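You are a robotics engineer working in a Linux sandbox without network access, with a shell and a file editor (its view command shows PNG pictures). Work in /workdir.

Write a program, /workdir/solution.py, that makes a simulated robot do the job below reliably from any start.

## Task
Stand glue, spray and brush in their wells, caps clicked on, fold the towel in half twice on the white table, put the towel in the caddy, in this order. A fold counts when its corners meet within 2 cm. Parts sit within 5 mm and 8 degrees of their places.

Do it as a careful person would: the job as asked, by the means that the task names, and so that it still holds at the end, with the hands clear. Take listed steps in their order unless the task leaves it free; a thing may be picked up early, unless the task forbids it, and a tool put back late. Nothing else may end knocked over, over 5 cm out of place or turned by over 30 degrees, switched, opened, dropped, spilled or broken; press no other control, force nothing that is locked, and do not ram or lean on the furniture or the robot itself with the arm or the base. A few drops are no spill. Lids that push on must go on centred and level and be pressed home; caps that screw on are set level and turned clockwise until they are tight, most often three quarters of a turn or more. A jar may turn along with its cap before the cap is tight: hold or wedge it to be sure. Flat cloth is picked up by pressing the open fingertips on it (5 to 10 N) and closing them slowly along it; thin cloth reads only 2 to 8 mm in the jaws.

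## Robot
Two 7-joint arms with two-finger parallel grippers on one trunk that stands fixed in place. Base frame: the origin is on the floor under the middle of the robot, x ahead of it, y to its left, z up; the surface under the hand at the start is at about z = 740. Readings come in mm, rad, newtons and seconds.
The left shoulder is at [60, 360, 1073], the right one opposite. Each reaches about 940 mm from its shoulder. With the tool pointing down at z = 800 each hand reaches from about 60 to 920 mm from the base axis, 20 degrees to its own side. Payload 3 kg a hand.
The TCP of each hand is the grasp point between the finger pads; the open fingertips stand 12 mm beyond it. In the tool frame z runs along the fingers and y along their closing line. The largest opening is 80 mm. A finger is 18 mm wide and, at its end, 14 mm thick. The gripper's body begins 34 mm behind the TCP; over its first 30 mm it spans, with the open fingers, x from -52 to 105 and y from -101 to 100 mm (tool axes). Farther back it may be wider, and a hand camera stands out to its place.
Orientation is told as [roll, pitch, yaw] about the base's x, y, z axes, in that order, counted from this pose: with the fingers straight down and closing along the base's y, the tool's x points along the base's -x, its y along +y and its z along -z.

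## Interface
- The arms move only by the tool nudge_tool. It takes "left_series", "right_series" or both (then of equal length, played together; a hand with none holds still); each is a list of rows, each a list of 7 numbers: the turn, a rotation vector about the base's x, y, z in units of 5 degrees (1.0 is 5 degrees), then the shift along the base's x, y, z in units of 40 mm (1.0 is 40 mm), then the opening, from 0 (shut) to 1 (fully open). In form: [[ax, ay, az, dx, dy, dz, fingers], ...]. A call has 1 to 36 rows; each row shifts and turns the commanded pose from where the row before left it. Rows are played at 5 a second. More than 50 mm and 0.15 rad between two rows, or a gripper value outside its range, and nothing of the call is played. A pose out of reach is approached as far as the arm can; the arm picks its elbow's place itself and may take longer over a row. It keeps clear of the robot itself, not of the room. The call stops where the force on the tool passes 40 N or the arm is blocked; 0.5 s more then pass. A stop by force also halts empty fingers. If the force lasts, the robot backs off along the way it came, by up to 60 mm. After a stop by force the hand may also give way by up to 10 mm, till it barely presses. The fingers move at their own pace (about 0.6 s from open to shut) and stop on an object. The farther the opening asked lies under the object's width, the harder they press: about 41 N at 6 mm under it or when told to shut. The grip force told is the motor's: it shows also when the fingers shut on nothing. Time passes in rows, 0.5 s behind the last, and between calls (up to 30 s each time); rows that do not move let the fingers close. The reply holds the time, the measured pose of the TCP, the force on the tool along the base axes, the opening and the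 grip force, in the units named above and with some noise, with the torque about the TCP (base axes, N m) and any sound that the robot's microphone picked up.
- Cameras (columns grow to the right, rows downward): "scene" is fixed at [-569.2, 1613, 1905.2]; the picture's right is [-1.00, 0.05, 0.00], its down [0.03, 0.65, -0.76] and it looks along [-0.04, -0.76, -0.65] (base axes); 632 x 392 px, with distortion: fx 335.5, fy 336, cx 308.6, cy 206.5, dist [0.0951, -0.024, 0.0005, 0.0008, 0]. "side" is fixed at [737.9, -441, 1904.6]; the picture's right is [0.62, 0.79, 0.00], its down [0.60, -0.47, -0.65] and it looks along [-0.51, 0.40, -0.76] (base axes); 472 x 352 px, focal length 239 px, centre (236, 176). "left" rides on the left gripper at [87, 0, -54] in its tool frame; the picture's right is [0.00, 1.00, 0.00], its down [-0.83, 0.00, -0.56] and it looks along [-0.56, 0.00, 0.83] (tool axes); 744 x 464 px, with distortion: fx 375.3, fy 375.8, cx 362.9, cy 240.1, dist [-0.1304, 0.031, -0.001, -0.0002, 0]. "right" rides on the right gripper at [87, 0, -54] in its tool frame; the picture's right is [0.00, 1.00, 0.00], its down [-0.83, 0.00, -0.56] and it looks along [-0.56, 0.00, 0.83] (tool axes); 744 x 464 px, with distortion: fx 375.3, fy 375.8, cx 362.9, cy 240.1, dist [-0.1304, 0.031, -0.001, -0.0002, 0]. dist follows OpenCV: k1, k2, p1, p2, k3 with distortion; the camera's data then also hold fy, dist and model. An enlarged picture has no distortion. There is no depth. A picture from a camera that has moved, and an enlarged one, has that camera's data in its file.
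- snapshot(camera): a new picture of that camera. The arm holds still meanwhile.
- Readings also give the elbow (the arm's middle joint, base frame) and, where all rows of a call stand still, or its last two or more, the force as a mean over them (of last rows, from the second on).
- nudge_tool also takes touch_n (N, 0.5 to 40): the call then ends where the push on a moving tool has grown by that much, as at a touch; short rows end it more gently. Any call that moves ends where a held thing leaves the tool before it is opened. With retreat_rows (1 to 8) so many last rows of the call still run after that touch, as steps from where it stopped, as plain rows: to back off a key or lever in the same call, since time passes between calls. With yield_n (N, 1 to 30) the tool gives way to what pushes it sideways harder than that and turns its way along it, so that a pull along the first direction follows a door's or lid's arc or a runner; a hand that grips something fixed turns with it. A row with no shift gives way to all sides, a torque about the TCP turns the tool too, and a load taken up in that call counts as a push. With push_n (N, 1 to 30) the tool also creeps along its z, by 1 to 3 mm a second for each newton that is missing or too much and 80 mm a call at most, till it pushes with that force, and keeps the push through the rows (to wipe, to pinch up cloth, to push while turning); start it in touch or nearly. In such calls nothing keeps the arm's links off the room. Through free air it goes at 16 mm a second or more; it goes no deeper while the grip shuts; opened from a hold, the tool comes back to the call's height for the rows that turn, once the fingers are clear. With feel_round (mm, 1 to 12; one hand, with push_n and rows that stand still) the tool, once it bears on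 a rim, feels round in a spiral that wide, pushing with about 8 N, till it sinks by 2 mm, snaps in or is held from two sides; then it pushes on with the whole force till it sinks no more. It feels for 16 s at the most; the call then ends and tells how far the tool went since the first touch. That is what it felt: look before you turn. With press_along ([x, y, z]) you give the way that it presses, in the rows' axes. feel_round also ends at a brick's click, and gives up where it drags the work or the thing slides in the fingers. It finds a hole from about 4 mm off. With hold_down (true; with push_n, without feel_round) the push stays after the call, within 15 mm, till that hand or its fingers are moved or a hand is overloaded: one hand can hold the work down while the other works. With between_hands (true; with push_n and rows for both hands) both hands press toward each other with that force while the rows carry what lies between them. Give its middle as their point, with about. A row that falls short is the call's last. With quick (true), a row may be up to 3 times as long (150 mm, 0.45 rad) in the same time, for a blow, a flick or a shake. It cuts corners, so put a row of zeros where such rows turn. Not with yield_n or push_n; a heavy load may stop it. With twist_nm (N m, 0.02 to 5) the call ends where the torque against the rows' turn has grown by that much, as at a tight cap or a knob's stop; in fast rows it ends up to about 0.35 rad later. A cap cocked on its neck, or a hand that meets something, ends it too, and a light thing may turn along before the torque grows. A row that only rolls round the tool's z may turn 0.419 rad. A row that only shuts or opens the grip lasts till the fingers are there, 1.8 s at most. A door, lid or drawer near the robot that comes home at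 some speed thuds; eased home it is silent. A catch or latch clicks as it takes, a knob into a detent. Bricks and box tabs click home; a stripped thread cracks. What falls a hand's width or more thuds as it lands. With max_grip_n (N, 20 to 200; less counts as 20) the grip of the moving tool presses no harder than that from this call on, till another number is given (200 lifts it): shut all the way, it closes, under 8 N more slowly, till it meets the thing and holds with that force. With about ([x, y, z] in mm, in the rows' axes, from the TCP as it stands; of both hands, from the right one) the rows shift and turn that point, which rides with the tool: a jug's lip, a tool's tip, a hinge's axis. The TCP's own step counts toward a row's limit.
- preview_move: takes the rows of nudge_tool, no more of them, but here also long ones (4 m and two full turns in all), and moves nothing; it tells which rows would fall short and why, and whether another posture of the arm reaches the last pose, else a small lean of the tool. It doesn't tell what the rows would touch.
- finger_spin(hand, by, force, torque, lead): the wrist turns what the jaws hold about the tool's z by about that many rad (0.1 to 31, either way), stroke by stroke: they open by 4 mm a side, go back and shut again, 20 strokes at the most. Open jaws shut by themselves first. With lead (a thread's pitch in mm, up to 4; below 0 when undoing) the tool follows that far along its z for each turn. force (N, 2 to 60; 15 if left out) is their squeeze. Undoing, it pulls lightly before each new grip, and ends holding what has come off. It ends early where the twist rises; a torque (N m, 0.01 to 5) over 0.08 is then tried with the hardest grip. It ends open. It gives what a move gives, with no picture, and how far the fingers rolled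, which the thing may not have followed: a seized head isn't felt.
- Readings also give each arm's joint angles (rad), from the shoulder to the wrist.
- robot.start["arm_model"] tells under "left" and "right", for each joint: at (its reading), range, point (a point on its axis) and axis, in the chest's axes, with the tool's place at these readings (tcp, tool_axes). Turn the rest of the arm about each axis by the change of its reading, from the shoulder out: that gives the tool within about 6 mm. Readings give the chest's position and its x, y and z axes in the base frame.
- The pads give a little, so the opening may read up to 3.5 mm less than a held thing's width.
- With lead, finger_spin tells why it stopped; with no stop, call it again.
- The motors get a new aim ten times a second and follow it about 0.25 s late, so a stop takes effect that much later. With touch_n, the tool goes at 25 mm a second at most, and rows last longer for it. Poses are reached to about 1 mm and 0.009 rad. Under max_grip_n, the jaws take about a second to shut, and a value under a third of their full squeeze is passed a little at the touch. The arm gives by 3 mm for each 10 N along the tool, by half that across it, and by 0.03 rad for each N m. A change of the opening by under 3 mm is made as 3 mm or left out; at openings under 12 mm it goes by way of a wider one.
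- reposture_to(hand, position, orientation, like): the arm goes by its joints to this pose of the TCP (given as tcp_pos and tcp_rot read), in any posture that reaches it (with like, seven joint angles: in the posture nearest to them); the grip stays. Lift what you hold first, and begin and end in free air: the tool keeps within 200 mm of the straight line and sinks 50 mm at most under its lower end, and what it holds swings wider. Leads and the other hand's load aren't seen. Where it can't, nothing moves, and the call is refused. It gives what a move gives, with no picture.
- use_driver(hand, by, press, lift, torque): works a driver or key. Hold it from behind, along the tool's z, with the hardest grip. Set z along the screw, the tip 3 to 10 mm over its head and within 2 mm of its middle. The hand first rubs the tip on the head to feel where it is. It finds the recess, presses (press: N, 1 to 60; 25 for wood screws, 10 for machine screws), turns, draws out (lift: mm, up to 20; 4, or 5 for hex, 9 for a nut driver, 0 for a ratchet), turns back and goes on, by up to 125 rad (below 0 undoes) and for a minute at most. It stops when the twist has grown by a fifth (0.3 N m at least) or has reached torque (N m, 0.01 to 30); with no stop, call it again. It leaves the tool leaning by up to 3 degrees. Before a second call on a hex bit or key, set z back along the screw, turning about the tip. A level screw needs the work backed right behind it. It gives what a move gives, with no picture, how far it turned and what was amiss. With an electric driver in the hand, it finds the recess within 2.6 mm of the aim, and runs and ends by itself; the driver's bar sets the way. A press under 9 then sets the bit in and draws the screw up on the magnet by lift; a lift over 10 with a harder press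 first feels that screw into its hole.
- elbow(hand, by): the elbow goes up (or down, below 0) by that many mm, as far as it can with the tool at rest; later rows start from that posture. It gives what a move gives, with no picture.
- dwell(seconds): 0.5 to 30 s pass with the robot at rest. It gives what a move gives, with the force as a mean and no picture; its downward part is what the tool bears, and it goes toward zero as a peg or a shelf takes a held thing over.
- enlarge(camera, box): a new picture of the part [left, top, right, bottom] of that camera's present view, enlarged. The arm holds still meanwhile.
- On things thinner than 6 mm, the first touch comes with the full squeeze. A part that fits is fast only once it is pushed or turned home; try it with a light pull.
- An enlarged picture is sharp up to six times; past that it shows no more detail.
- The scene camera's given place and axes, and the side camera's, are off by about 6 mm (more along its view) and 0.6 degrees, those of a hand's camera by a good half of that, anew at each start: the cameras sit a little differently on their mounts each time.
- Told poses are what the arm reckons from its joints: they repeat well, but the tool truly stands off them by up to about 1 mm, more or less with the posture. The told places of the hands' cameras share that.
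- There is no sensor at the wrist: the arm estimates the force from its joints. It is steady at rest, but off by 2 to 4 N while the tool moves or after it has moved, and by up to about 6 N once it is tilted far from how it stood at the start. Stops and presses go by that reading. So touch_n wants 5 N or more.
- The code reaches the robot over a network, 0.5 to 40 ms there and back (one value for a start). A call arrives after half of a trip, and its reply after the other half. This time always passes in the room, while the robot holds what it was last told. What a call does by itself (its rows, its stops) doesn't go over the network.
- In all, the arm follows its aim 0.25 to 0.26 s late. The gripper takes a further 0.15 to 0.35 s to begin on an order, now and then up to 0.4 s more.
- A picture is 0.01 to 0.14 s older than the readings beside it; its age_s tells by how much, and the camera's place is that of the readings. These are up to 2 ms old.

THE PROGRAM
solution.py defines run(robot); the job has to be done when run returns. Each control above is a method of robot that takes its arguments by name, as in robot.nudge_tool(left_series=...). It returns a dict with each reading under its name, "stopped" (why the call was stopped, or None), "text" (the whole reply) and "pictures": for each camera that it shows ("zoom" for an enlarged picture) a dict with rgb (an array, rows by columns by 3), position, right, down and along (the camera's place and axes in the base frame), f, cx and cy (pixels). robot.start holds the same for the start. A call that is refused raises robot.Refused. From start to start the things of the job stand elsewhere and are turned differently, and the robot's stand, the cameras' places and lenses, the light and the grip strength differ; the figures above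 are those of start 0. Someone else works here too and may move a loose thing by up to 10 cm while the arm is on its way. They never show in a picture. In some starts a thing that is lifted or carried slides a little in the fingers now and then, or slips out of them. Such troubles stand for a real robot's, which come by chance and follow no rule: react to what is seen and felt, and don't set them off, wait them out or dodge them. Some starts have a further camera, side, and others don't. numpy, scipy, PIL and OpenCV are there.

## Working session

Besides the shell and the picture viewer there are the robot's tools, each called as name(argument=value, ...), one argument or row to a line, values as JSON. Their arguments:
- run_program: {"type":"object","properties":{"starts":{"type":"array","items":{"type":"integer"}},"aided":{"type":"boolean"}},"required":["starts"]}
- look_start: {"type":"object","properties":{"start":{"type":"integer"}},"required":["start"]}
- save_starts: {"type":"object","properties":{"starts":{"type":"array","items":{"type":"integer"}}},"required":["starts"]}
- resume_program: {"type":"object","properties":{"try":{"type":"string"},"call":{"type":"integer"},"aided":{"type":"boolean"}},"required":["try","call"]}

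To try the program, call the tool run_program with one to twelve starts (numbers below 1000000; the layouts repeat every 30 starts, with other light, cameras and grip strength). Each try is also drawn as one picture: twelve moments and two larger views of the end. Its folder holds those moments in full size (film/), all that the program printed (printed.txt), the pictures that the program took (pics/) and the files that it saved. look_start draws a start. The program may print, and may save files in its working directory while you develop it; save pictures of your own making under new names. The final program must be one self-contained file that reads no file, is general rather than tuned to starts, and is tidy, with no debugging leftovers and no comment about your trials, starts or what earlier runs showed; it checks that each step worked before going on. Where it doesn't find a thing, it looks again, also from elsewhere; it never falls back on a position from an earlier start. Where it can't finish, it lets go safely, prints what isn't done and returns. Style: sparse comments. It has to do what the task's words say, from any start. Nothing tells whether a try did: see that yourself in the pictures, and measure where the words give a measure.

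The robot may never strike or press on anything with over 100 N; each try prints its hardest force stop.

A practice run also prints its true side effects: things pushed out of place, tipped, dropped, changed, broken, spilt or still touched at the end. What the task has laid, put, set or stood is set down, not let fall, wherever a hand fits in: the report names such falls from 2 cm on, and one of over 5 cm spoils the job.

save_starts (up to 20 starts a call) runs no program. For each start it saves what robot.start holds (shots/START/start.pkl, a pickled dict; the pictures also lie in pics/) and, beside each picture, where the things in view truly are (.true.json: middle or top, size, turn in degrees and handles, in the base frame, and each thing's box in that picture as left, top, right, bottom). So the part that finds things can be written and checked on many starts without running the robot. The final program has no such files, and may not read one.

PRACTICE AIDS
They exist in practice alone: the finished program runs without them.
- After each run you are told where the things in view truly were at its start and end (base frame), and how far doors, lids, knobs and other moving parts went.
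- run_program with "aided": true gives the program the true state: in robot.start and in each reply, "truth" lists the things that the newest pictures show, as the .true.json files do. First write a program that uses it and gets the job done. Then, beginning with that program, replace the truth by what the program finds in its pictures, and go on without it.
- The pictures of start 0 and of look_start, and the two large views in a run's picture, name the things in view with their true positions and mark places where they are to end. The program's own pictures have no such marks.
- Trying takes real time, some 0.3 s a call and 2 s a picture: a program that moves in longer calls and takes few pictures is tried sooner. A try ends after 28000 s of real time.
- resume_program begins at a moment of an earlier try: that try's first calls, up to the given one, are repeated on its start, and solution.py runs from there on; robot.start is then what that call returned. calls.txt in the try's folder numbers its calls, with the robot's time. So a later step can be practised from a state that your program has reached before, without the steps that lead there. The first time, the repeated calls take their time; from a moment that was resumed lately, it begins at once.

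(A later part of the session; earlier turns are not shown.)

```bash
cd /workdir; cat src/d_bench.py; cat src/e_stow.py
```

```text
# ---------------------------------------------------------------- the table and what is on it

ORDER = ("glue", "spray", "brush", "glue cap", "spray cap")


@functools.cache
def hand_points(opening):
    """Points on the skin of the fingers, gripper, camera and wrist, in the tool's axes."""
    near = opening / 2
    boxes = [(-32, 32, -101, 101, -105, -34), (-53, -30, -19, 19, -82, -43), (30, 105, -22, 22, -80, -40),
             (-50, 50, -50, 50, -260, -105)]
    for s in (-1, 1):
        boxes += [(-9, 9, s * near, s * (near + 14), -10, TIP), (-11, 11, s * near, s * (near + 27), -34, -10)]
    points = []
    for box in boxes:
        lines = [np.linspace(a, b, 2 + int(abs(b - a) / 14)) for a, b in zip(box[::2], box[1::2])]
        grid = np.stack(np.meshgrid(*lines, indexing="ij"), -1)
        skin = np.ones(grid.shape[:3], bool)
        skin[1:-1, 1:-1, 1:-1] = False
        points.append(grid[skin])
    return np.vstack(points)


def table_limits(view):
    """The table's near edge and where other things begin on its far and right sides, or None."""
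    light = cv2.GaussianBlur(np.log(view.image.mean(2) + 0.05), (0, 0), 1.2)
    smooth = cv2.erode(((np.hypot(*np.gradient(light)) < 0.025) & view.tones["white"] & view.open).astype(np.uint8), None)
    chart = Chart(view.eye[:2] - (350, 600), view.eye[:2] + (550, 300), 4.0)
    level = chart.points(TABLE)
    found = blobs(cv2.morphologyEx(view.sample(smooth, level), cv2.MORPH_OPEN, np.ones((3, 3))), 10000)
    if not found:
        return None
    bare = found[0]
    ahead = np.where(bare, chart.x, np.nan)[:, (abs(chart.y[0] - view.eye[1]) < 80) & bare.any(0)]
    near, far = np.median(np.nanmin(ahead, 0)) - 5, np.median(np.nanmax(ahead, 0)) + 5
    towel = ndimage.binary_dilation(view.sample(view.tones["orange"].astype(np.uint8), level), iterations=8)
    unseen = ndimage.binary_dilation(view.sample(view.open.astype(np.uint8), level) == 0, iterations=4)
    taken = ndimage.binary_opening(~bare & ~towel & ~unseen, iterations=3) & (abs(chart.x - near - 220) < 180)
    right = chart.y[taken & (chart.y < view.eye[1] - 120)].max(initial=chart.y.min())
    return (near, far, right) if far - near > 450 else None


class Bench:
    """What is known of the table, the caddy and its things."""

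    def __init__(self, rig):
        self.rig, self.caddy = rig, None
        self.near = self.far = self.right = None
        self.done, self.loose = set(), {}

    def standing(self):
        return {name: stowed(name, self.caddy, name + " cap" in self.done) for name in WELLS if name in self.done}

    def things(self, but=None):
        return [thing for name, thing in (self.standing() | self.loose).items() if name != but]

    def headroom(self, points, things, margin=3.0):
        """How far the points stay above whatever is under them."""
        under = np.maximum.reduce([self.caddy.level(points, margin), 825 * (points[:, 1] < self.right + margin),
                                   np.minimum(TABLE + 1.4 * (points[:, 0] + margin - self.far), 1015)])
        low = points[:, 2] < 900
        if things and low.any():
            discs = np.vstack([thing.discs() for thing in things])
            over = np.linalg.norm(points[low, None, :2] - discs[:, :2], axis=2) < discs[:, 3] + margin + 5
            under[low] = np.maximum(under[low], (over * discs[:, 2]).max(1))
        return float((points[:, 2] - under).min())

    def room(self, pose, opening, things, margin=3.0):
        return self.headroom(pose[0] + hand_points(opening) @ pose[1].T, things, margin)

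    def overlook(self, h, p, height, yaw):
        """A picture from straight above a place."""
        axes = tool(yaw, 25)
        self.rig.travel(h, at(p, TABLE + height) - axes @ LENS, axes, FULL, height=880)
        return self.rig.look(h)

    def measure_table(self):
        for x, y in ((490, -230), (450, -300), (560, -150)):
            limits = table_limits(self.overlook("right", (x, y), 580, 0))
            if limits:
                self.near, self.far, self.right = limits
                return
        raise Failed("the table was not found")

    def vantages(self, h, target, wishes):
        """Pictures of a place, for each wish (yaw, tilt, distance) from as near that yaw as the arm allows."""
        rig, views, used = self.rig, [], []
        for yaw, tilt, distance in wishes:
            for change in (0, -30, 30, -60, 60, -90, -120, 90):
                axes = tool(SIDE[h] * (yaw + change), tilt)
                p = target - distance * axes @ vec(-0.45, 0, 0.89) - axes @ LENS
                fresh = all(abs(yaw + change - a) > 50 or tilt != b for a, b in used)
                if fresh and 300 < norm((p - shoulder(h))[:2]) < 760 and rig.reaches(h, rig.route(h, rig.aim[h], (p, axes), 910)):
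                    rig.travel(h, p, axes, FULL)
                    views.append(rig.look(h))
                    used.append((yaw + change, tilt))
                    break
        return views

    def seek_caddy(self, h):
        places = [self.caddy.place((0, 30, 0))] if self.caddy else []
        for p in places + [(470, 180), (540, 380), (500, -50), (620, 200), (400, 450), (500, -300)]:
            for view in self.vantages(h, at(p, TABLE), [(0, 28, 500)]):
                caddy = find_caddy(view, self.caddy if self.done else None)
                if caddy:
                    self.caddy = caddy
                    return
        raise Failed("the caddy was not found")

    def measure_caddy(self, h, distance=330, yaw=0):
        """Fixes the caddy's pose from two close pictures, and returns them."""
        for attempt in range(4):
            if attempt or not self.caddy:
                self.seek_caddy(h)
            wishes = [(yaw - 25 * attempt - more, 0, distance + 15 * attempt) for more in (0, 75)]
            views = self.vantages(h, self.caddy.place((0, 40, BLOCK)), wishes)
            poses = [fit.pose for view in views if (fit := self.caddy.refined(view))]
            if len(poses) >= (1 if attempt else 2) and norm(poses[0][:2] - poses[-1][:2]) < 5:
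                self.caddy = Caddy(np.mean(poses, 0))
                return views
        raise Failed("the caddy could not be measured")


# ---------------------------------------------------------------- glue, spray, brush and caps

GRIP_HEIGHT = {"glue": 55.0, "spray": 66.0, "brush": 62.0, "glue cap": 21.0, "spray cap": 26.0}


class Stower:
    def __init__(self, bench):
        self.bench, self.rig, self.hand = bench, bench.rig, "left"
        self.pressed = set()

    # ------------------------------------------------------------ looking

    def use(self, h):
        if h != self.hand:
            self.rig.park(self.hand)
            self.hand = h

    def survey(self, attempt=0):
        """Finds the caddy again, checks what is stowed and finds what is loose."""
        bench = self.bench
        views = bench.measure_caddy(self.hand, 330 + 40 * min(attempt, 3), -40 * (attempt % 3))
        blank = [np.zeros_like(view.open) for view in views]
        for name in WELLS:
            yaws = range(0, 180, 15) if name == "brush" else [0]
            options = {(): 0.3, (name,): max(agreement(stowed(name, bench.caddy, False, yaw), views, blank) for yaw in yaws)}
            if name in SHOULDERS:
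                options[name, name + " cap"] = agreement(stowed(name, bench.caddy, True), views, blank)
            log('  stowed?', name, np.round(list(options.values()), 2))  #D
            bench.done = bench.done - {name, name + " cap"} | set(max(options, key=options.get))
        self.pressed &= bench.done
        bench.loose = {}
        for name in ORDER:
            if name not in bench.done:
                self.find(name, views)

    def find(self, name, views):
        thing = find_thing(name, views, self.bench.caddy, self.bench.things())
        if thing:
            self.bench.loose[name] = thing
        log('  found', name, thing and (thing.place((0, 0, thing.height / 2)).round(1), round(thing.lean())))  #D

    def search(self, name):
        """Looks round the caddy for a thing that isn't in it."""
        bench = self.bench
        for way in (0, 90, 180, 270):
            if name not in bench.loose:
                p = bench.caddy.place(at(vec(0, 30, 0) + 170 * toward(way), TABLE))
                self.find(name, bench.vantages(self.hand, p, [(0, 15, 400)]))
        if name not in bench.loose:
            raise Failed(f"the {name} was not found")
        return bench.loose[name]

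    # ------------------------------------------------------------ planning

    def grasp(self, thing, axes):
        """The hand's pose for a grip on the thing with these axes."""
        p = thing.place((0, 0, GRIP_HEIGHT[thing.name]))
        if thing.lean() > 45:
            lowest = (hand_points(0)[:, 2] > -11) * (hand_points(0) @ axes[2])
            rise = max(0, thing.p[2] - thing.radius + 2 - lowest.min() - p[2])
            p = p - axes[:, 2] * rise / -axes[2, 2]
        return p, axes

    def goal(self, name):
        """Where the thing's foot ends, and how far above that it first meets something."""
        if name in WELLS:
            return self.bench.caddy.well(name), BLOCK - FLOOR
        bottle = self.bench.standing()[name.split()[0]]
        return bottle.place((0, 0, SHOULDERS[bottle.name])), bottle.height - SHOULDERS[bottle.name]

    def options(self, thing, h):
        """Grips and the hand's poses at the goal, the most promising first."""
        room = self.bench.room
        foot, _ = self.goal(thing.name)
        jaw = 2 * thing.radius + 18
        things = self.bench.things(thing.name)
        easy = [heading(p - shoulder(h)) - 20 * SIDE[h] for p in (thing.p, foot)]
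        lying = thing.lean() > 45
        if lying:
            grips = [(0.3 * (15 + tilt), tool(heading(thing.axes[:, 2]) + 180, tilt)) for tilt in (-15, -8, -2)]
        else:
            grips = [(abs(a) / 60, tool(easy[0] + a)) for a in range(-105, 106, 15)]
        found = []
        for cost, axes in grips:
            pick = self.grasp(thing, axes)
            rooms = [room(pick, jaw, things, margin) for margin in (2, 9)]
            if rooms[0] < 1 or not within_reach(h, at(pick[0], 850), axes):
                continue
            cost += 2 * (rooms[1] < 1)
            yaw, tilt, _ = angles(h, *pick)
            for a in range(-180, 180, 15) if lying else range(-105, 106, 15):
                end = tool(easy[1] + a, tilt + 90 * lying)
                place = (foot + end @ axes.T @ (pick[0] - thing.p), end)
                strain = abs(wrap(easy[1] + a - heading(foot - shoulder(h)))) if lying else abs(a)
                if not lying or strain < 125:
                    found.append((cost + (abs(strain - 70) / 30 if lying else strain / 60 + abs(easy[1] + a - yaw) / 60), pick, place))
        things = [other for other in things if other.name != thing.name.split()[0]]
        for strict in (True, False):
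            for _, pick, place in sorted(found, key=lambda option: option[0]):
                if (room(place, jaw, things, 9) > 5) == strict and room(place, jaw, things) > 2:
                    yield pick, place

    def plan(self, thing):
        rig = self.rig
        for h in (self.hand, OTHER[self.hand]):
            for pick, place in itertools.islice(self.options(thing, h), 24):
                self.use(h)
                if rig.reaches(h, rig.route(h, rig.aim[h], pick, 910) + rig.route(h, pick, place, 880)):
                    log('  plan', h, angles(h, *pick).round(), angles(h, *place).round())  #D
                    return pick, place
        raise Failed(f"there is no way to take the {thing.name} to its place")

    # ------------------------------------------------------------ handling

    def pose(self):
        return self.rig.pose(self.hand)

    def take(self, thing, pick):
        """Looks once more from just above, grips, and returns the thing as it is held."""
        rig, h, name = self.rig, self.hand, thing.name
        rise = thing.discs()[:, 2].max() + TIP + 22 - pick[0][2]
        rig.travel(h, pick[0] + max(rise, 50) * UP, pick[1], 2 * thing.radius + 18)
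        view = rig.look(h)
        hidden = covered(view, [other for other in self.bench.things(name) if other.height > thing.height or other.lean() < 45])
        moves = np.diag([3, 3, 0, 0, 0, 0.05 * (thing.lean() > 45)])
        seen = thing.refined(view, moves, thing.place((0, 0, thing.middle)), hidden)
        log('  pre', name, (seen.p - thing.p).round(1), round(agreement(seen, [view], [hidden]), 2)); cmp(rig, seen); show(view, [seen], None, 'pre')  #D
        if agreement(seen, [view], [hidden]) < 0.5:
            raise Failed(f"the {name} is no longer where it was seen")
        p, axes = self.grasp(seen, seen.axes @ thing.axes.T @ pick[1])
        rig.move(h, at(p, seen.discs()[:, 2].max() + TIP + 6), axes, speed=80)
        if rig.move(h, p + rig.aim[h][0] - rig.pos(h), touch_n=8):
            raise Failed(f"the fingers met something beside the {name}")
        rig.grip(h, 0)
        if not self.holds(seen):
            raise Failed(f"the fingers missed the {name}")
        view = rig.look(h)
        held = self.by_foot(seen.refined(view, self.play_in_hand(3, 0.03, 0.008), self.pose()[0]), view)
        cmp(rig, held); show(view, [held], None, 'held')  #D
        return held

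    def holds(self, thing):
        return -4 < self.rig.width(self.hand) - 2 * thing.radius < 2.5

    def play_in_hand(self, level, upward, swing):
        """The shifts and turns that are likely for a thing between the pads."""
        axes = self.pose()[1]
        moves = np.zeros((4, 6))
        moves[:3, :3] = 1.5 * axes[:, 1], level * unit(np.cross(axes[:, 1], UP)), upward * UP
        moves[3, 3:] = swing * axes[:, 1]
        return moves

    def by_foot(self, held, view):
        return held.refined(view, np.c_[held.axes[:, :2].T, np.zeros((2, 3))], held.p, span=(-1, 12))

    def gauge(self, held, view):
        """The held thing as it sits in the fingers now."""
        if not self.holds(held):
            raise Failed(f"the {held.name} slipped out")
        pivot, blank = self.pose()[0], np.zeros_like(view.open)
        moves = self.play_in_hand(1, 1, math.radians(1))[1:]
        sunk = BLOCK - held.p[2] + 15 if held.name in WELLS else -1

        def score(q):
            return held.moved(q @ moves, pivot).match(view, blank)[0] * (1 - 0.003 * (abs(q[0]) + abs(q[2])))

        start = max((vec(0, -d, 0) for d in range(0, 26, 2)), key=score)
        now = held.moved(climb(score, start, (2, 2, 4), 2)[0] @ moves, pivot)
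        now = now.refined(view, self.play_in_hand(1, 3, 0.03), pivot, span=(sunk, 200))
        log('  gauge', (now.p - held.p).round(1), round(np.degrees(norm(twist(held.axes, now.axes))), 1), round(agreement(held, [view], [blank]), 2), round(agreement(now, [view], [blank]), 2)); cmp(self.rig, held); show(view, [held], self.bench.caddy, 'hover')  #D
        if held.p[2] - now.p[2] < 4 and norm(twist(held.axes, now.axes)) < 0.12:
            return held
        log('NOTE slid', (now.p - held.p).round(0), round(np.degrees(norm(twist(held.axes, now.axes))))); cmp(self.rig, now)  #D
        return self.by_foot(now, view) if sunk < 0 else now

    def carry(self, held, end):
        """Takes it to a pose of the hand, as low as is safe."""
        rig, h, start = self.rig, self.hand, self.pose()
        things = self.bench.things(held.name)
        for height in np.arange(max(start[0][2] + 15, end[0][2]), 950, 10):
            poses = rig.route(h, start, end, height)
            steps = [(a[0] + f * (b[0] - a[0]), spun(f * twist(a[1], b[1])) @ a[1])
                     for a, b in zip(poses, poses[1:]) for f in np.linspace(0, 1, 7) if a[0][2] == b[0][2]]
            if all(self.bench.headroom(self.skin(held, pose), things, 8) > 20 for pose in steps) and rig.reaches(h, poses):
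                break
        rig.travel(h, *end, height=height, speed=130, spin=0.11)
        return held.carried(start, self.pose())

    def skin(self, held, pose):
        """Points on the hand and on what it holds, were the hand at this pose."""
        body = held.carried(self.pose(), pose).place(np.vstack([corners for _, corners in held.parts]))
        return np.vstack([pose[0] + hand_points(2 * held.radius) @ pose[1].T, body])

    def hover(self, held, place):
        """A pose from which the camera sees both the held thing and its place."""
        p, axes = place[0] + (self.goal(held.name)[1] + 26) * UP, place[1]
        if axes[2, 2] < -0.7:
            return p, axes
        return max(((p + d * axes[:, 1] - 65 * at(axes[:, 2], 0), axes) for d in (-55, 55)),
                   key=lambda pose: self.bench.headroom(self.skin(held, pose), self.bench.things(held.name), 15))

    def target(self, held, view):
        """Where the held thing's foot is to end, from a close picture."""
        bench, name = self.bench, held.name
        if name in WELLS:
            caddy = bench.caddy.centred(view, name, covered(view, [held, *bench.things(name)]))
            if caddy is None:
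                caddy = bench.caddy.refined(view, bench.done) or find_caddy(view, bench.caddy)
                log('NOTE no well', caddy and (caddy.pose - bench.caddy.pose).round(1))  #D
            bench.caddy = caddy or bench.caddy
            return bench.caddy.well(name)
        bottle = bench.standing()[name.split()[0]]
        hidden = covered(view, [held])
        seen = bottle.refined(view, np.diag([1.5, 1.5, 0, 0, 0, 0]), bottle.p, hidden, span=(55, 200))
        log('  bottle', (seen.p - bottle.p).round(1), round(agreement(seen, [view], [hidden]), 2))  #D
        return seen.place((0, 0, SHOULDERS[bottle.name]))

    def steer(self, held, foot, gaps):
        """Brings the held thing upright over a place in steps, each making good the arm's lag."""
        rig, h = self.rig, self.hand
        for k, gap in enumerate(gaps):
            start = self.pose()
            spin = spun(np.cross(held.axes[:, 2], UP))
            lag = at(rig.aim[h][0] - start[0], 0) * (k > 0)
            wish = foot + gap * UP + spin @ (start[0] - held.p) + lag
            far = norm(wish - start[0]) > 30
            stop = rig.move(h, wish, spin @ (rig.aim[h][1] if k else start[1]), **({"speed": 70} if far else {"touch_n": 9}))
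            held = held.carried(start, self.pose())
            if stop:
                break
        log('  off', (held.p - foot).round(1), round(held.lean(), 1)); cmp(rig, held, True)  #D
        return held

    def lower(self, held, foot, force):
        rig, h, start = self.rig, self.hand, self.pose()
        rig.shift(h, (foot[2] - held.p[2] - 0.3 * force) * UP, touch_n=force, speed=20 if force < 10 else 10)
        log('  left', round(held.carried(start, self.pose()).p[2] - foot[2], 1))  #D
        return held.carried(start, self.pose())

    def insert(self, held):
        """Feels the held thing into its place; returns it and whether it went in."""
        rig, h, name = self.rig, self.hand, held.name
        view = rig.look(h)
        held = self.gauge(held, view)
        foot, entry = self.target(held, view), self.goal(name)[1]
        clicks = rig.clicks
        held = self.lower(self.steer(held, foot, (entry + 17, entry + 9, entry + 3)), foot, 9)
        if held.p[2] > foot[2] + 4 and rig.clicks == clicks:
            held = self.gauge(held, rig.look(h))
        if held.p[2] > foot[2] + 6 and rig.clicks == clicks:
            start = self.pose()
            rig.play([{h: (), "rows": 10}], push_n=8, feel_round=5, press_along=[0, 0, -1])
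            held = held.carried(start, self.pose())
            log('NOTE felt', round(held.p[2] - foot[2], 1))  #D
        inside = held.p[2] < foot[2] + entry - 8 or rig.clicks > clicks
        for force in (14, 22) if inside and name not in WELLS else ():
            if rig.clicks == clicks:
                held = self.lower(held, foot, force)
        if rig.clicks > clicks:
            self.pressed.add(name)
        return held, inside

    def release(self, held):
        rig, h = self.rig, self.hand
        rig.play([{h: (None, None, 2 * held.radius + 12), "rows": 3, "slow": True}])
        if held.name == "brush" and held.lean() < 45:
            rig.grip(h, 2 * held.radius + 26)
        rig.move(h, at(rig.aim[h][0], 900), speed=100)

    def stow(self, thing):
        rig = self.rig
        pick, place = self.plan(thing)
        held = self.take(thing, pick)
        for _ in range(3):
            held, inside = self.insert(self.carry(held, self.hover(held, place)))
            if inside:
                return self.release(held)
            start = self.pose()
            rig.shift(self.hand, 25 * UP, speed=60)
            held = held.carried(start, self.pose())
        self.carry(held, (pick[0] + 30 * UP, pick[1]))
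        rig.move(self.hand, pick[0], touch_n=7)
        self.release(thing)

    def press_home(self, name):
        """Presses a cap that hasn't clicked with the shut fingertips."""
        rig, h, bench = self.rig, self.hand, self.bench
        bottle = bench.standing()[name.split()[0]]
        p = bottle.place((0, 0, bottle.height + TIP))
        for a in (0, -30, 30, -60, 60):
            axes = tool(heading(p - shoulder(h)) - 20 * SIDE[h] + a)
            if rig.reaches(h, rig.route(h, rig.aim[h], (p, axes), 910)):
                rig.travel(h, p + 20 * UP, axes, 0)
                clicks = rig.clicks
                for force in (14, 30):
                    if rig.clicks == clicks:
                        rig.move(h, p - 0.35 * force * UP, touch_n=force, speed=15)
                log('NOTE pressed', rig.clicks - clicks, (rig.pos(h) - p).round(1))  #D
                if rig.clicks > clicks or rig.pos(h)[2] < p[2] + 1.5:
                    self.pressed.add(name)
                return rig.move(h, at(p, 910))
        raise Failed(f"the {name} is out of reach")

    def run(self):
        rig, bench = self.rig, self.bench
        rig.park(OTHER[self.hand])
        tries = dict.fromkeys(ORDER, 0)
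        name = ORDER[0]
        while True:
            self.survey(tries[name] * (name not in bench.done))
            name = next((name for name in ORDER if name not in bench.done or name not in {*WELLS, *self.pressed}), None)
            if name is None:
                return
            tries[name] += 1
            if tries[name] > 6:
                raise Failed(f"the {name} could not be put in place")
            log('=== ', name)  #D
            try:
                self.press_home(name) if name in bench.done else self.stow(self.search(name))
                bench.done.add(name)
            except Failed as trouble:
                log('TROUBLE', trouble); tr(rig, name)  #D
                rig.grip(self.hand, min(FULL, rig.width(self.hand) + 25))
                rig.move(self.hand, at(rig.aim[self.hand][0], max(910, rig.aim[self.hand][0][2])), speed=100)
```

```bash
cd /workdir; cat src/f_towel.py; cat src/g_fold.py
```

```text
# ---------------------------------------------------------------- the towel's outline

WIDTH = 315.0
PRESS = 751.0


class Tip:
    """A point of the outline that juts out, with the two straight stretches that leave it."""

    def __init__(self, border, k):
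        self.p, self.arms, self.runs, middles, wobble = border[k], [], [], [], []
        for way in (1, -1):
            side = border[(k + way * np.arange(6, 345)) % len(border)]
            middle = side[:30].mean(0)
            arm = np.linalg.svd(side[:30] - middle)[2][0]
            arm *= np.sign(arm @ (middle - self.p))
            wobble.append(np.std((side[:30] - middle) @ np.cross(arm, UP)))
            bends = [abs((side[:n] - side[0]) @ np.cross(unit(side[n] - side[0]), UP)).max() > 2.5 + n / 60
                     for n in range(20, len(side), 4)]
            self.runs.append(side[16 + 4 * (bends + [True]).index(True)] - self.p)
            self.arms.append(arm)
            middles.append(middle)
        self.angle = (heading(self.arms[1]) - heading(self.arms[0])) % 360
        along = np.linalg.lstsq(np.c_[self.arms[0], -self.arms[1]], middles[1] - middles[0], rcond=None)[0]
        self.blunt = np.linalg.norm(border - middles[0] - along[0] * self.arms[0], axis=1).min()
        self.wobble = max(wobble)
        self.chance = (0.1 + 0.85 * math.exp(-((self.angle - 90) / 15) ** 2) * math.exp(-(self.wobble / 2.5) ** 2))

    def normal(self, k):
        return np.cross(self.arms[k], UP) * (1 - 2 * k)

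    def holds(self):
        """Places to nip it, each with the way out over the edge and its worth."""
        out = -unit(self.arms[0] + self.arms[1])
        along = 18 / math.tan(math.radians(min(self.angle, 100) / 2))
        beside = [(self.p + along * self.arms[k], self.normal(k), 1.0) for k in (0, 1)]
        return beside + [(self.p - 4 * out, out, 0.85)]


class Sheet:
    """The towel's outline on the table, counter-clockwise in steps of a millimetre."""

    def __init__(self, chart, blob, whole):
        self.whole, self.area = whole, blob.sum() * chart.cell ** 2 / WIDTH ** 2
        self.middle = at(chart.place(np.argwhere(blob).mean(0)[::-1])[0], 0)
        line = ndimage.gaussian_filter1d(np.pad(chart.place(outline(blob)), ((0, 0), (0, 1))), 1.5, axis=0, mode="wrap")
        way = np.r_[0, np.cumsum(np.linalg.norm(np.diff(line, axis=0), axis=1))]
        self.border = np.column_stack([np.interp(np.arange(way[-1]), way, column) for column in line.T])
        ahead, behind = (np.roll(self.border, k, 0) - self.border for k in (-22, 22))
        bend = np.degrees(np.arctan2(behind[:, 1], behind[:, 0]) - np.arctan2(ahead[:, 1], ahead[:, 0])) % 360
        sharpest = (bend == ndimage.minimum_filter1d(bend, 41, mode="wrap")) & (bend < 145)
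        self.tips = [Tip(self.border, k) for k in np.flatnonzero(sharpest)]
        self.box = np.pad(cv2.boxPoints(cv2.minAreaRect(self.border[:, :2].astype(np.float32))), ((0, 0), (0, 1))).astype(float)
        self.sides = sorted(norm(self.box[k] - self.box[1]) for k in (0, 2))
        self.corners = np.array([self.border[np.argmax(self.border @ (b - self.box.mean(0)))] for b in self.box])

    def squared(self, corner):
        """Where the straight parts of the two sides that lead to a corner would meet."""
        k = np.linalg.norm(self.border - corner, axis=1).argmin()
        lines = [cv2.fitLine(self.border[(k + way * np.arange(22, 110)) % len(self.border), :2].astype(np.float32),
                             cv2.DIST_L1, 0, 0.01, 0.01)[:, 0] for way in (1, -1)]
        along = np.linalg.lstsq(np.c_[lines[0][:2], -lines[1][:2]], lines[1][2:] - lines[0][2:], rcond=None)[0]
        return at(lines[0][2:] + along[0] * lines[0][:2], 0)

    def ends(self, way):
        """The far and the near corners along a way, each by the hand on whose side it lies."""
        corners = sorted(map(self.squared, self.corners), key=lambda p: -p @ way)
        return [dict(zip(HANDS, sorted(pair, key=lambda p: p @ np.cross(way, UP)))) for pair in (corners[:2], corners[2:])]

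    def axis(self, wish):
        """The direction of a side that comes nearest to the wished one."""
        return max((unit(a - b) for a, b in zip(self.box, np.roll(self.box, 1, 0))), key=lambda way: way @ wish)

    def lengthwise(self):
        return self.axis(vec(0, 1, 0)) if False else (lambda way: way * np.sign(way[1]))(unit(max((self.box[k] - self.box[1] for k in (0, 2)), key=norm)))

    def blunt(self):
        return np.linalg.norm(self.box - self.corners, axis=1).max()

    def open(self):
        return self.area > 0.93 and self.sides[0] > WIDTH - 9 and self.blunt() < X.get('blunt', 14)


def find_sheet(view, far):
    chart = Chart(view.eye[:2] - 400, (min(view.eye[0] + 400, far), view.eye[1] + 400), 1.0)
    level = chart.points(TABLE + 2)
    orange = view.sample(255 * (view.tones["orange"] & view.open).astype(np.uint8), level) > 127
    found = blobs(cv2.morphologyEx(orange.astype(np.uint8), cv2.MORPH_CLOSE, np.ones((3, 3))), 6000)
    if not found:
        return None
    unseen = ndimage.binary_dilation(view.sample(view.open.astype(np.uint8), level) == 0, iterations=4)
    return Sheet(chart, ndimage.binary_fill_holes(found[0]), not (unseen & found[0]).any())


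# ---------------------------------------------------------------- handling the towel

def nip_axes(out, side, tilt=0.0, dip=3.0):
    """Fingers closing across an edge that faces `out`, the outer one lower, the camera to the left (1) or right (-1)."""
    return turn(np.cross(UP, out), dip) @ tool(heading(out) - 90 * side, tilt)


def gap(poses, opening=44):
    """The least distance between the two hands."""
    left, right = (p + hand_points(opening) @ axes.T for p, axes in poses.values())
    return cKDTree(left).query(right, distance_upper_bound=60)[0].min()


def abreast(middle, across, span, tilts, turns=(0, 0)):
    """Both hands with their cameras outward; `across` is the heading from the right one to the left one."""
    return {h: (middle + SIDE[h] * toward(across) * span / 2, tool(across - 180 * (h == "left") + turns[k], tilts[k]))
            for k, h in enumerate(HANDS)}


def raised(poses, z, apart=0.0):
    middle = np.mean([p for p, _ in poses.values()], 0)
    return {h: (at(p + apart * unit(p - middle), z), axes) for h, (p, axes) in poses.items()}


class Folder:
    def __init__(self, bench):
        self.bench, self.rig = bench, bench.rig
        self.place = vec(bench.near + 220, -230, 0)
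        self.start = max(bench.near + 20, 372)
        self.side = next((y for y in range(70, -150, -5) if self.side_fits(y)), -150)
        self.laid = False

    # ------------------------------------------------------------ room and reach

    def fits(self, h, p, axes, opening=44):
        if not (within_reach(h, p, axes) and within_reach(h, at(p, 860), axes)):
            return False
        skin = hand_points(opening)
        points = p + skin @ axes.T
        fingers = skin[:, 2] > -12
        return (self.bench.caddy.level(points[fingers], 8).max() == TABLE and points[fingers, 0].min() > self.bench.near + 2
                and self.bench.headroom(points[~fingers], self.bench.things(), 10) > 5)

    def side_fits(self, y):
        """Whether the towel's left side, and the left hand on it, stay clear of the caddy."""
        side = np.linspace((self.start - 20, y, PRESS), (self.start + WIDTH + 40, y, PRESS), 14)
        return self.bench.caddy.level(side, 22).max() == TABLE and all(
            self.bench.room((p + (0, 10, 12), tool(-90)), 44, self.bench.things(), 15) > 5 for p in side)

    def leaning(self, middle, across, span):
        """The least outward lean that keeps the wrists apart and the hands within reach."""
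        least = np.clip((250 - span) / 8, 0, 17)
        options = [(-min(least + extra, 20), -least) for extra in (0, 6, 12, 18)]
        return next((tilts for tilts in options if within_reach("left", *abreast(middle, across, span, tilts)["left"])), options[-1])

    def grips(self, h, holds, yaw, least):
        """Poses for nipping at one of the holds, each with its worth, the best first."""
        found = []
        for (p, out, worth), side in itertools.product(holds, (-1, 1)):
            change = abs(wrap(heading(out) - 90 * side - yaw))
            if change < 100:
                for tilt in (-least, -least - 9, -20):
                    pose = (at(p - 12 * out, PRESS - 0.1 * tilt), nip_axes(out, side, max(tilt, -20), 1))
                    if self.fits(h, *pose):
                        found.append((worth * (1 - (change / 200) ** 2), pose))
                        break
        return sorted(found, key=lambda grip: -grip[0])

    # ------------------------------------------------------------ looking and gripping

    def stand_by(self, h):
        p = vec(430, 280, 1000) if h == "left" else vec(450, -480, 980)
        if norm(self.rig.aim[h][0] - p) > 5:
            self.rig.travel(h, p, tool(-90 * SIDE[h]), FULL, height=930)

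    def look(self, height=500):
        self.part()
        self.stand_by("left")
        around = itertools.cycle([(0, 0, 0), (0, -200, 0), (0, 200, 0)])
        for attempt in range(5):
            p = np.clip(self.place, (400, -450, 0), (620, 50, 0))
            view = self.bench.overlook("right", p, min(height + 60 * attempt, 600), 90 - 45 * (attempt % 3))
            sheet = find_sheet(view, self.bench.far)
            self.place = sheet.middle if sheet else vec(self.bench.near + 220, -230, 0) + next(around)
            if sheet and sheet.whole:
                draw_sheet(self.rig, view, sheet)
                return sheet
        raise Failed("the towel was not found")

    def approach(self, poses):
        return self.rig.glide(raised(poses, 890, 25)) + [raised(poses, 815)]

    def go(self, legs, **options):
        stop = self.rig.play(legs, **options)
        if stop:
            raise Failed(f"the hands were stopped: {stop}")

    def press(self, poses, jaw, force=8):
        """Sets the open fingertips on the cloth with about 8 N."""
        rig = self.rig
        self.go(self.approach(poses) + [{h: (p + 14 * UP, None, jaw) for h, (p, _) in poses.items()} | {"speed": 100}])
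        lag = {h: np.clip(rig.aim[h][0] - rig.pos(h), -2, 2) for h in poses}
        free = {h: rig.force(h)[2] for h in poses}
        rig.play([{h: (p + lag[h] + 3.5 * UP,) for h, (p, _) in poses.items()}], speed=30)
        push = {h: rig.force(h)[2] - free[h] for h in poses}
        rig.play([{h: (rig.aim[h][0] + (0.3 * (push[h] - force) if push[h] > 4.5 else -1.1 - 0.3 * force) * UP,) for h in poses}], speed=25)
        X['before'] = {h: round(rig.force(h)[2] - free[h], 1) for h in poses}

    def nip(self, poses, jaw=40, force=8):
        """Pinches the cloth up; returns whether every hand holds it."""
        rig = self.rig
        self.press(poses, jaw, force)
        rig.play([{h: (None, None, 0) for h in poses}], max_grip_n=40)
        rig.play([{h: (rig.aim[h][0] + 3 * UP, None, 0) for h in poses}, {**{h: () for h in poses}, "rows": 2}], max_grip_n=200)
        niplog(rig, poses, X['before'])
        return self.holding(poses)

    def holding(self, hands):
        return all(self.rig.width(h) > 0.8 for h in hands)

    def let_go(self, hands, jaw=30, away=(0, 0, 0)):
        rig = self.rig
        rig.play([{h: (None, None, jaw) for h in hands}])
        rig.play([{h: (rig.aim[h][0] + away,) for h in hands},
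                  {h: (at(rig.aim[h][0] + away, max(rig.aim[h][0][2], 795)),) for h in hands}], speed=100)

    def part(self):
        """Takes the hands up and apart."""
        rig = self.rig
        if max(rig.aim[h][0][2] for h in HANDS) < 880:
            rig.play([{h: (p + (0, -40 * (h == "right"), 0), axes) for h, (p, axes) in raised(rig.aim, 890, 15).items()}])

    # ------------------------------------------------------------ spreading

    def drape(self, poses, length, end):
        """Draws the hanging cloth over the table toward the robot, then away from it, and leaves it there."""
        top = TABLE + length + 25
        x = max(end - length - 110, 280)
        self.rig.play([poses(590, top + 5), poses(590, top + 5) | {"rows": 4}, poses(530, top - 35), poses(450, top - 80),
                       poses(375, top - 150), poses(x + 40, top - 40), poses(x, top + 5)], speed=200)
        cz(self.rig, 'back')
        path = [(x + 40, top - 30), (x + 130, top - 50), (end - 55, 798), (end - 25, 778), (end, 768)]
        self.rig.play([poses(*point) for point in path], speed=220)
        self.let_go(poses(0, 0), away=(20, 0, 0))
        cz(self.rig, 'released')
        self.iron(lambda ahead, z: poses(end + 23 + ahead, z))
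        cz(self.rig, 'ironed')

    def iron(self, poses):
        """The front fingertip skims the cloth, turns over what is folded back from a crease, and presses it flat."""
        def tip(ahead, z, speed):
            return {h: (p + 5 * (axes[2, 2] + 1) ** 0.5 * UP, axes, 44) for h, (p, axes) in poses(ahead - 36, z).items()} | {"speed": speed}

        self.rig.play([tip(-35, 795, 150), tip(-35, 762, 100), tip(-30, 756.5, 30), tip(-8, 756.5, 40), tip(5, 758, 40),
                       tip(15, 753, 25), tip(15, 753, 25), tip(15, 815, 120)])

    def by_tip(self, sheet):
        """Hangs the towel from one tip, which leaves a true corner trailing."""
        for tip in sorted(sheet.tips, key=lambda tip: -tip.chance - norm(tip.p - sheet.middle) / 200):
            for _, (p, axes) in self.grips("right", tip.holds(), 50, 0)[:1]:
                mark('one', [p])
                if self.nip({"right": (p, axes)}):
                    end, y = min(self.start + 440, self.bench.far - 85), self.side - WIDTH / 2
                    self.rig.move("right", at(p, 900))
                    self.rig.play([{"right": pose} for pose in sweep("right", self.rig.aim["right"], (vec(420, y, 1080), tool(90)))])
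                    self.drape(lambda x, z: {"right": (vec(x, y, z), tool(90))}, 380, end)
                    self.place = vec(end - 210, y, 0)
                    return
                return self.let_go(["right"])
        raise Failed("no part of the towel can be gripped")

    def pairs(self, sheet):
        """Pairs of holds with how much nearer to flat the towel is likely to get by them."""
        chance = {tip: tip.chance * (1 if not self.laid or tip.p[0] < sheet.middle[0] else 0.7) for tip in sheet.tips}
        for a, b in itertools.combinations(sheet.tips, 2):
            span = norm(a.p - b.p)
            joined = any(norm(one.p + run - other.p) < 25 for one, other in ((a, b), (b, a)) for run in one.runs)
            both = chance[a] * chance[b]
            worth = (0.25 * max(chance[a], chance[b]) + 0.05) * min(span / WIDTH, 1)
            worth += both * (0.15 if span > WIDTH + 15 else 1.0 if joined and span > WIDTH - 25 else 0.5)
            yield worth, a.holds(), b.holds()
        for tip, k in itertools.product(sheet.tips, (0, 1)):
            length, along = norm(tip.runs[k]), unit(tip.runs[k])
            if 150 < length < WIDTH + 10:
                out = np.cross(along, UP) * (1 - 2 * k)
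                yield 0.75 * chance[tip] * length / WIDTH, tip.holds(), [(tip.p + (length - 15) * along, out, 1.0)]

    def best_pair(self, sheet):
        rig, found = self.rig, []
        for worth, *holds in sorted(self.pairs(sheet), key=lambda pair: -pair[0]):
            holds.sort(key=lambda options: options[0][0] @ vec(0.3, -1, 0))
            line = holds[0][0][0] - holds[1][0][0]
            if norm(line) > 125 and 25 < heading(line) < 178:
                least = np.clip((250 - norm(line)) / 8, 0, 17)
                grips = [self.grips(h, options, heading(line) - 180 * (h == "left"), least) for h, options in zip(HANDS, holds)]
                both = [(worth * a * b, {"left": left, "right": right}) for (a, left), (b, right) in itertools.product(*grips)]
                found += sorted((pair for pair in both if gap(pair[1]) > 18), key=lambda pair: -pair[0])[:3]
        for worth, poses in sorted(found, key=lambda pair: -pair[0])[:20]:
            if rig.can(self.approach(poses) + [poses] + self.hoist(poses)):
                log('  pair', round(worth, 2))
                return poses
        return None

    def hoist(self, poses):
        """Legs that lift both hands from their holds to side by side over the free part of the table."""
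        left, right = (p for p, _ in poses.values())
        across, span = heading(left - right), norm(left - right)
        own = [angles(h, *poses[h]) for h in HANDS]
        middle = vec(430, self.side - max(span, WIDTH) / 2, 1060)
        first = np.r_[(left + right)[:2] / 2, 830, across, span, own[0][1], own[1][1],
                      wrap(own[0][0] - across + 180), wrap(own[1][0] - across)]
        last = np.r_[middle, 90, span, self.leaning(middle, 90, span), 0, 0]
        return [abreast(q[:3], q[3], q[4], q[5:7], q[7:]) for q in np.linspace(first, last, 4)]

    def by_pair(self, poses):
        """Lifts the towel by two holds, draws it taut between them and lays it down again."""
        rig = self.rig
        mark('two', [p for p, _ in poses.values()])
        if not self.nip(poses):
            return self.let_go(HANDS)
        rig.play(self.hoist(poses), spin=0.12)
        middle, span = (rig.aim["left"][0] + rig.aim["right"][0]) / 2, norm(rig.aim["left"][0] - rig.aim["right"][0])
        last = np.r_[middle, 90, span, self.leaning(middle, 90, span)]
        stop = rig.play([abreast(last[:3], 90, 1.45 * WIDTH, last[5:7])], touch_n=7)
        if min(rig.width(h) for h in HANDS) < 0.8:
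            log('NOTE lost')
        taut = norm(rig.pos("left") - rig.pos("right"))
        log('TAUT', round(span), round(taut), stop, rig.force('left'), rig.force('right'), rig.width('left'), rig.width('right'))
        span = min(taut - 8, self.side - self.bench.right - 125)
        y = min(self.side - 15 - span / 2, max(self.side - WIDTH / 2 - 20, self.bench.right + 125 + span / 2))
        length = math.hypot(300, max(0, 290 - taut)) if taut < 340 else 260
        end = self.start + min(length - 10, 320)
        tilts = self.leaning(vec(end, y, 762), 90, span)
        rig.play([abreast(last[:3], 90, span, last[5:7])], speed=60)
        self.drape(lambda x, z: abreast(vec(x, y, z), 90, span, tilts), length, end)
        self.place, self.laid = vec(end - 135, y, 0), True

    def spread(self):
        for _ in range(8):
            sheet = self.look()
            if sheet.open():
                return sheet
            poses = self.best_pair(sheet)
            self.by_pair(poses) if poses else self.by_tip(sheet)
        raise Failed("the towel could not be spread out")

    # ------------------------------------------------------------ folding

    def midline(self, sheet, way, inset):
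        """Middle, heading and length of the line across `way` that halves the towel."""
        far, near = sheet.ends(way)
        left, right = ((far[h] + near[h]) / 2 for h in HANDS)
        return (left + right) / 2, heading(left - right) % 360, norm(left - right) - 2 * inset

    def lane(self):
        return max(self.side - WIDTH / 2 - 20, min(self.side - WIDTH / 2, self.bench.right + 125 + WIDTH / 2))

    def lay(self, span, tilts, start, way, y, path):
        """Lays the hanging halves down along x; each point of the path is a distance, a height and a roll."""
        def poses(ahead, z, roll):
            level = abreast(vec(start + way * ahead, y, z), 90, span, tilts)
            return {h: (p, turn((0, way, 0), roll) @ axes) for h, (p, axes) in level.items()}

        self.rig.play([poses(way * (500 - start), 932, path[0][2]), poses(0, 930, path[0][2])], speed=150, spin=0.1)
        self.rig.wait(1)
        rel(self.rig, 'hang')
        self.rig.play([poses(*point) for point in path], speed=120)
        rel(self.rig, 'laid')
        self.place = vec(start + way * (path[-1][0] - 80), y, 0)
        self.let_go(HANDS, X['open'], (X['away'] * way, 0, 0))

    def first_fold(self, sheet):
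        middle, across, span = self.midline(sheet, sheet.axis(vec(1, 0, 0)), 16)
        poses = abreast(at(middle, PRESS), across, span, (0, 0))
        mark('fold1', [p for p, _ in poses.values()]); c = tc(self.rig); log('MID', I(middle), round(across), round(span), None if c is None else (I(c.mean(0) - middle), [I(q) for q in c]), [self.fits(h, *poses[h]) for h in HANDS])
        if not self.nip(poses, X['jaw1']):
            return self.let_go(HANDS)
        self.rig.play([abreast(at(middle, 930), across, span, (0, 0))], speed=110)
        self.lay(span, (0, 0), self.start + 30, 1, self.lane(), X['path1'])
        pairlog(self.rig, c, across)
        return True

    def second_fold(self, sheet):
        middle, across, span = self.midline(sheet, sheet.lengthwise(), 12)
        poses = abreast(at(middle, PRESS + 3), across, span, (-17, -17))
        mark('fold2', [p for p, _ in poses.values()]); c = tc(self.rig); log('MID', I(middle), round(across), round(span), None if c is None else (I(c.mean(0) - middle), [I(q) for q in c]), [self.fits(h, *poses[h], FULL) for h in HANDS])
        if not self.nip(poses, FULL):
            return self.let_go(HANDS)
        self.rig.play([abreast(at(middle, 935), across, span, (-17, -17))], speed=100)
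        self.rig.play([abreast(vec(500, self.side - 90, 930), a, span, (-17, -17)) for a in np.linspace(across, 90, 7)[1:]], speed=100, spin=0.1)
        self.lay(span, (-8, -20), *X['lay2'], self.side - 90, X['path2'])
        rel(self.rig, 'PACKET')
        return True
```

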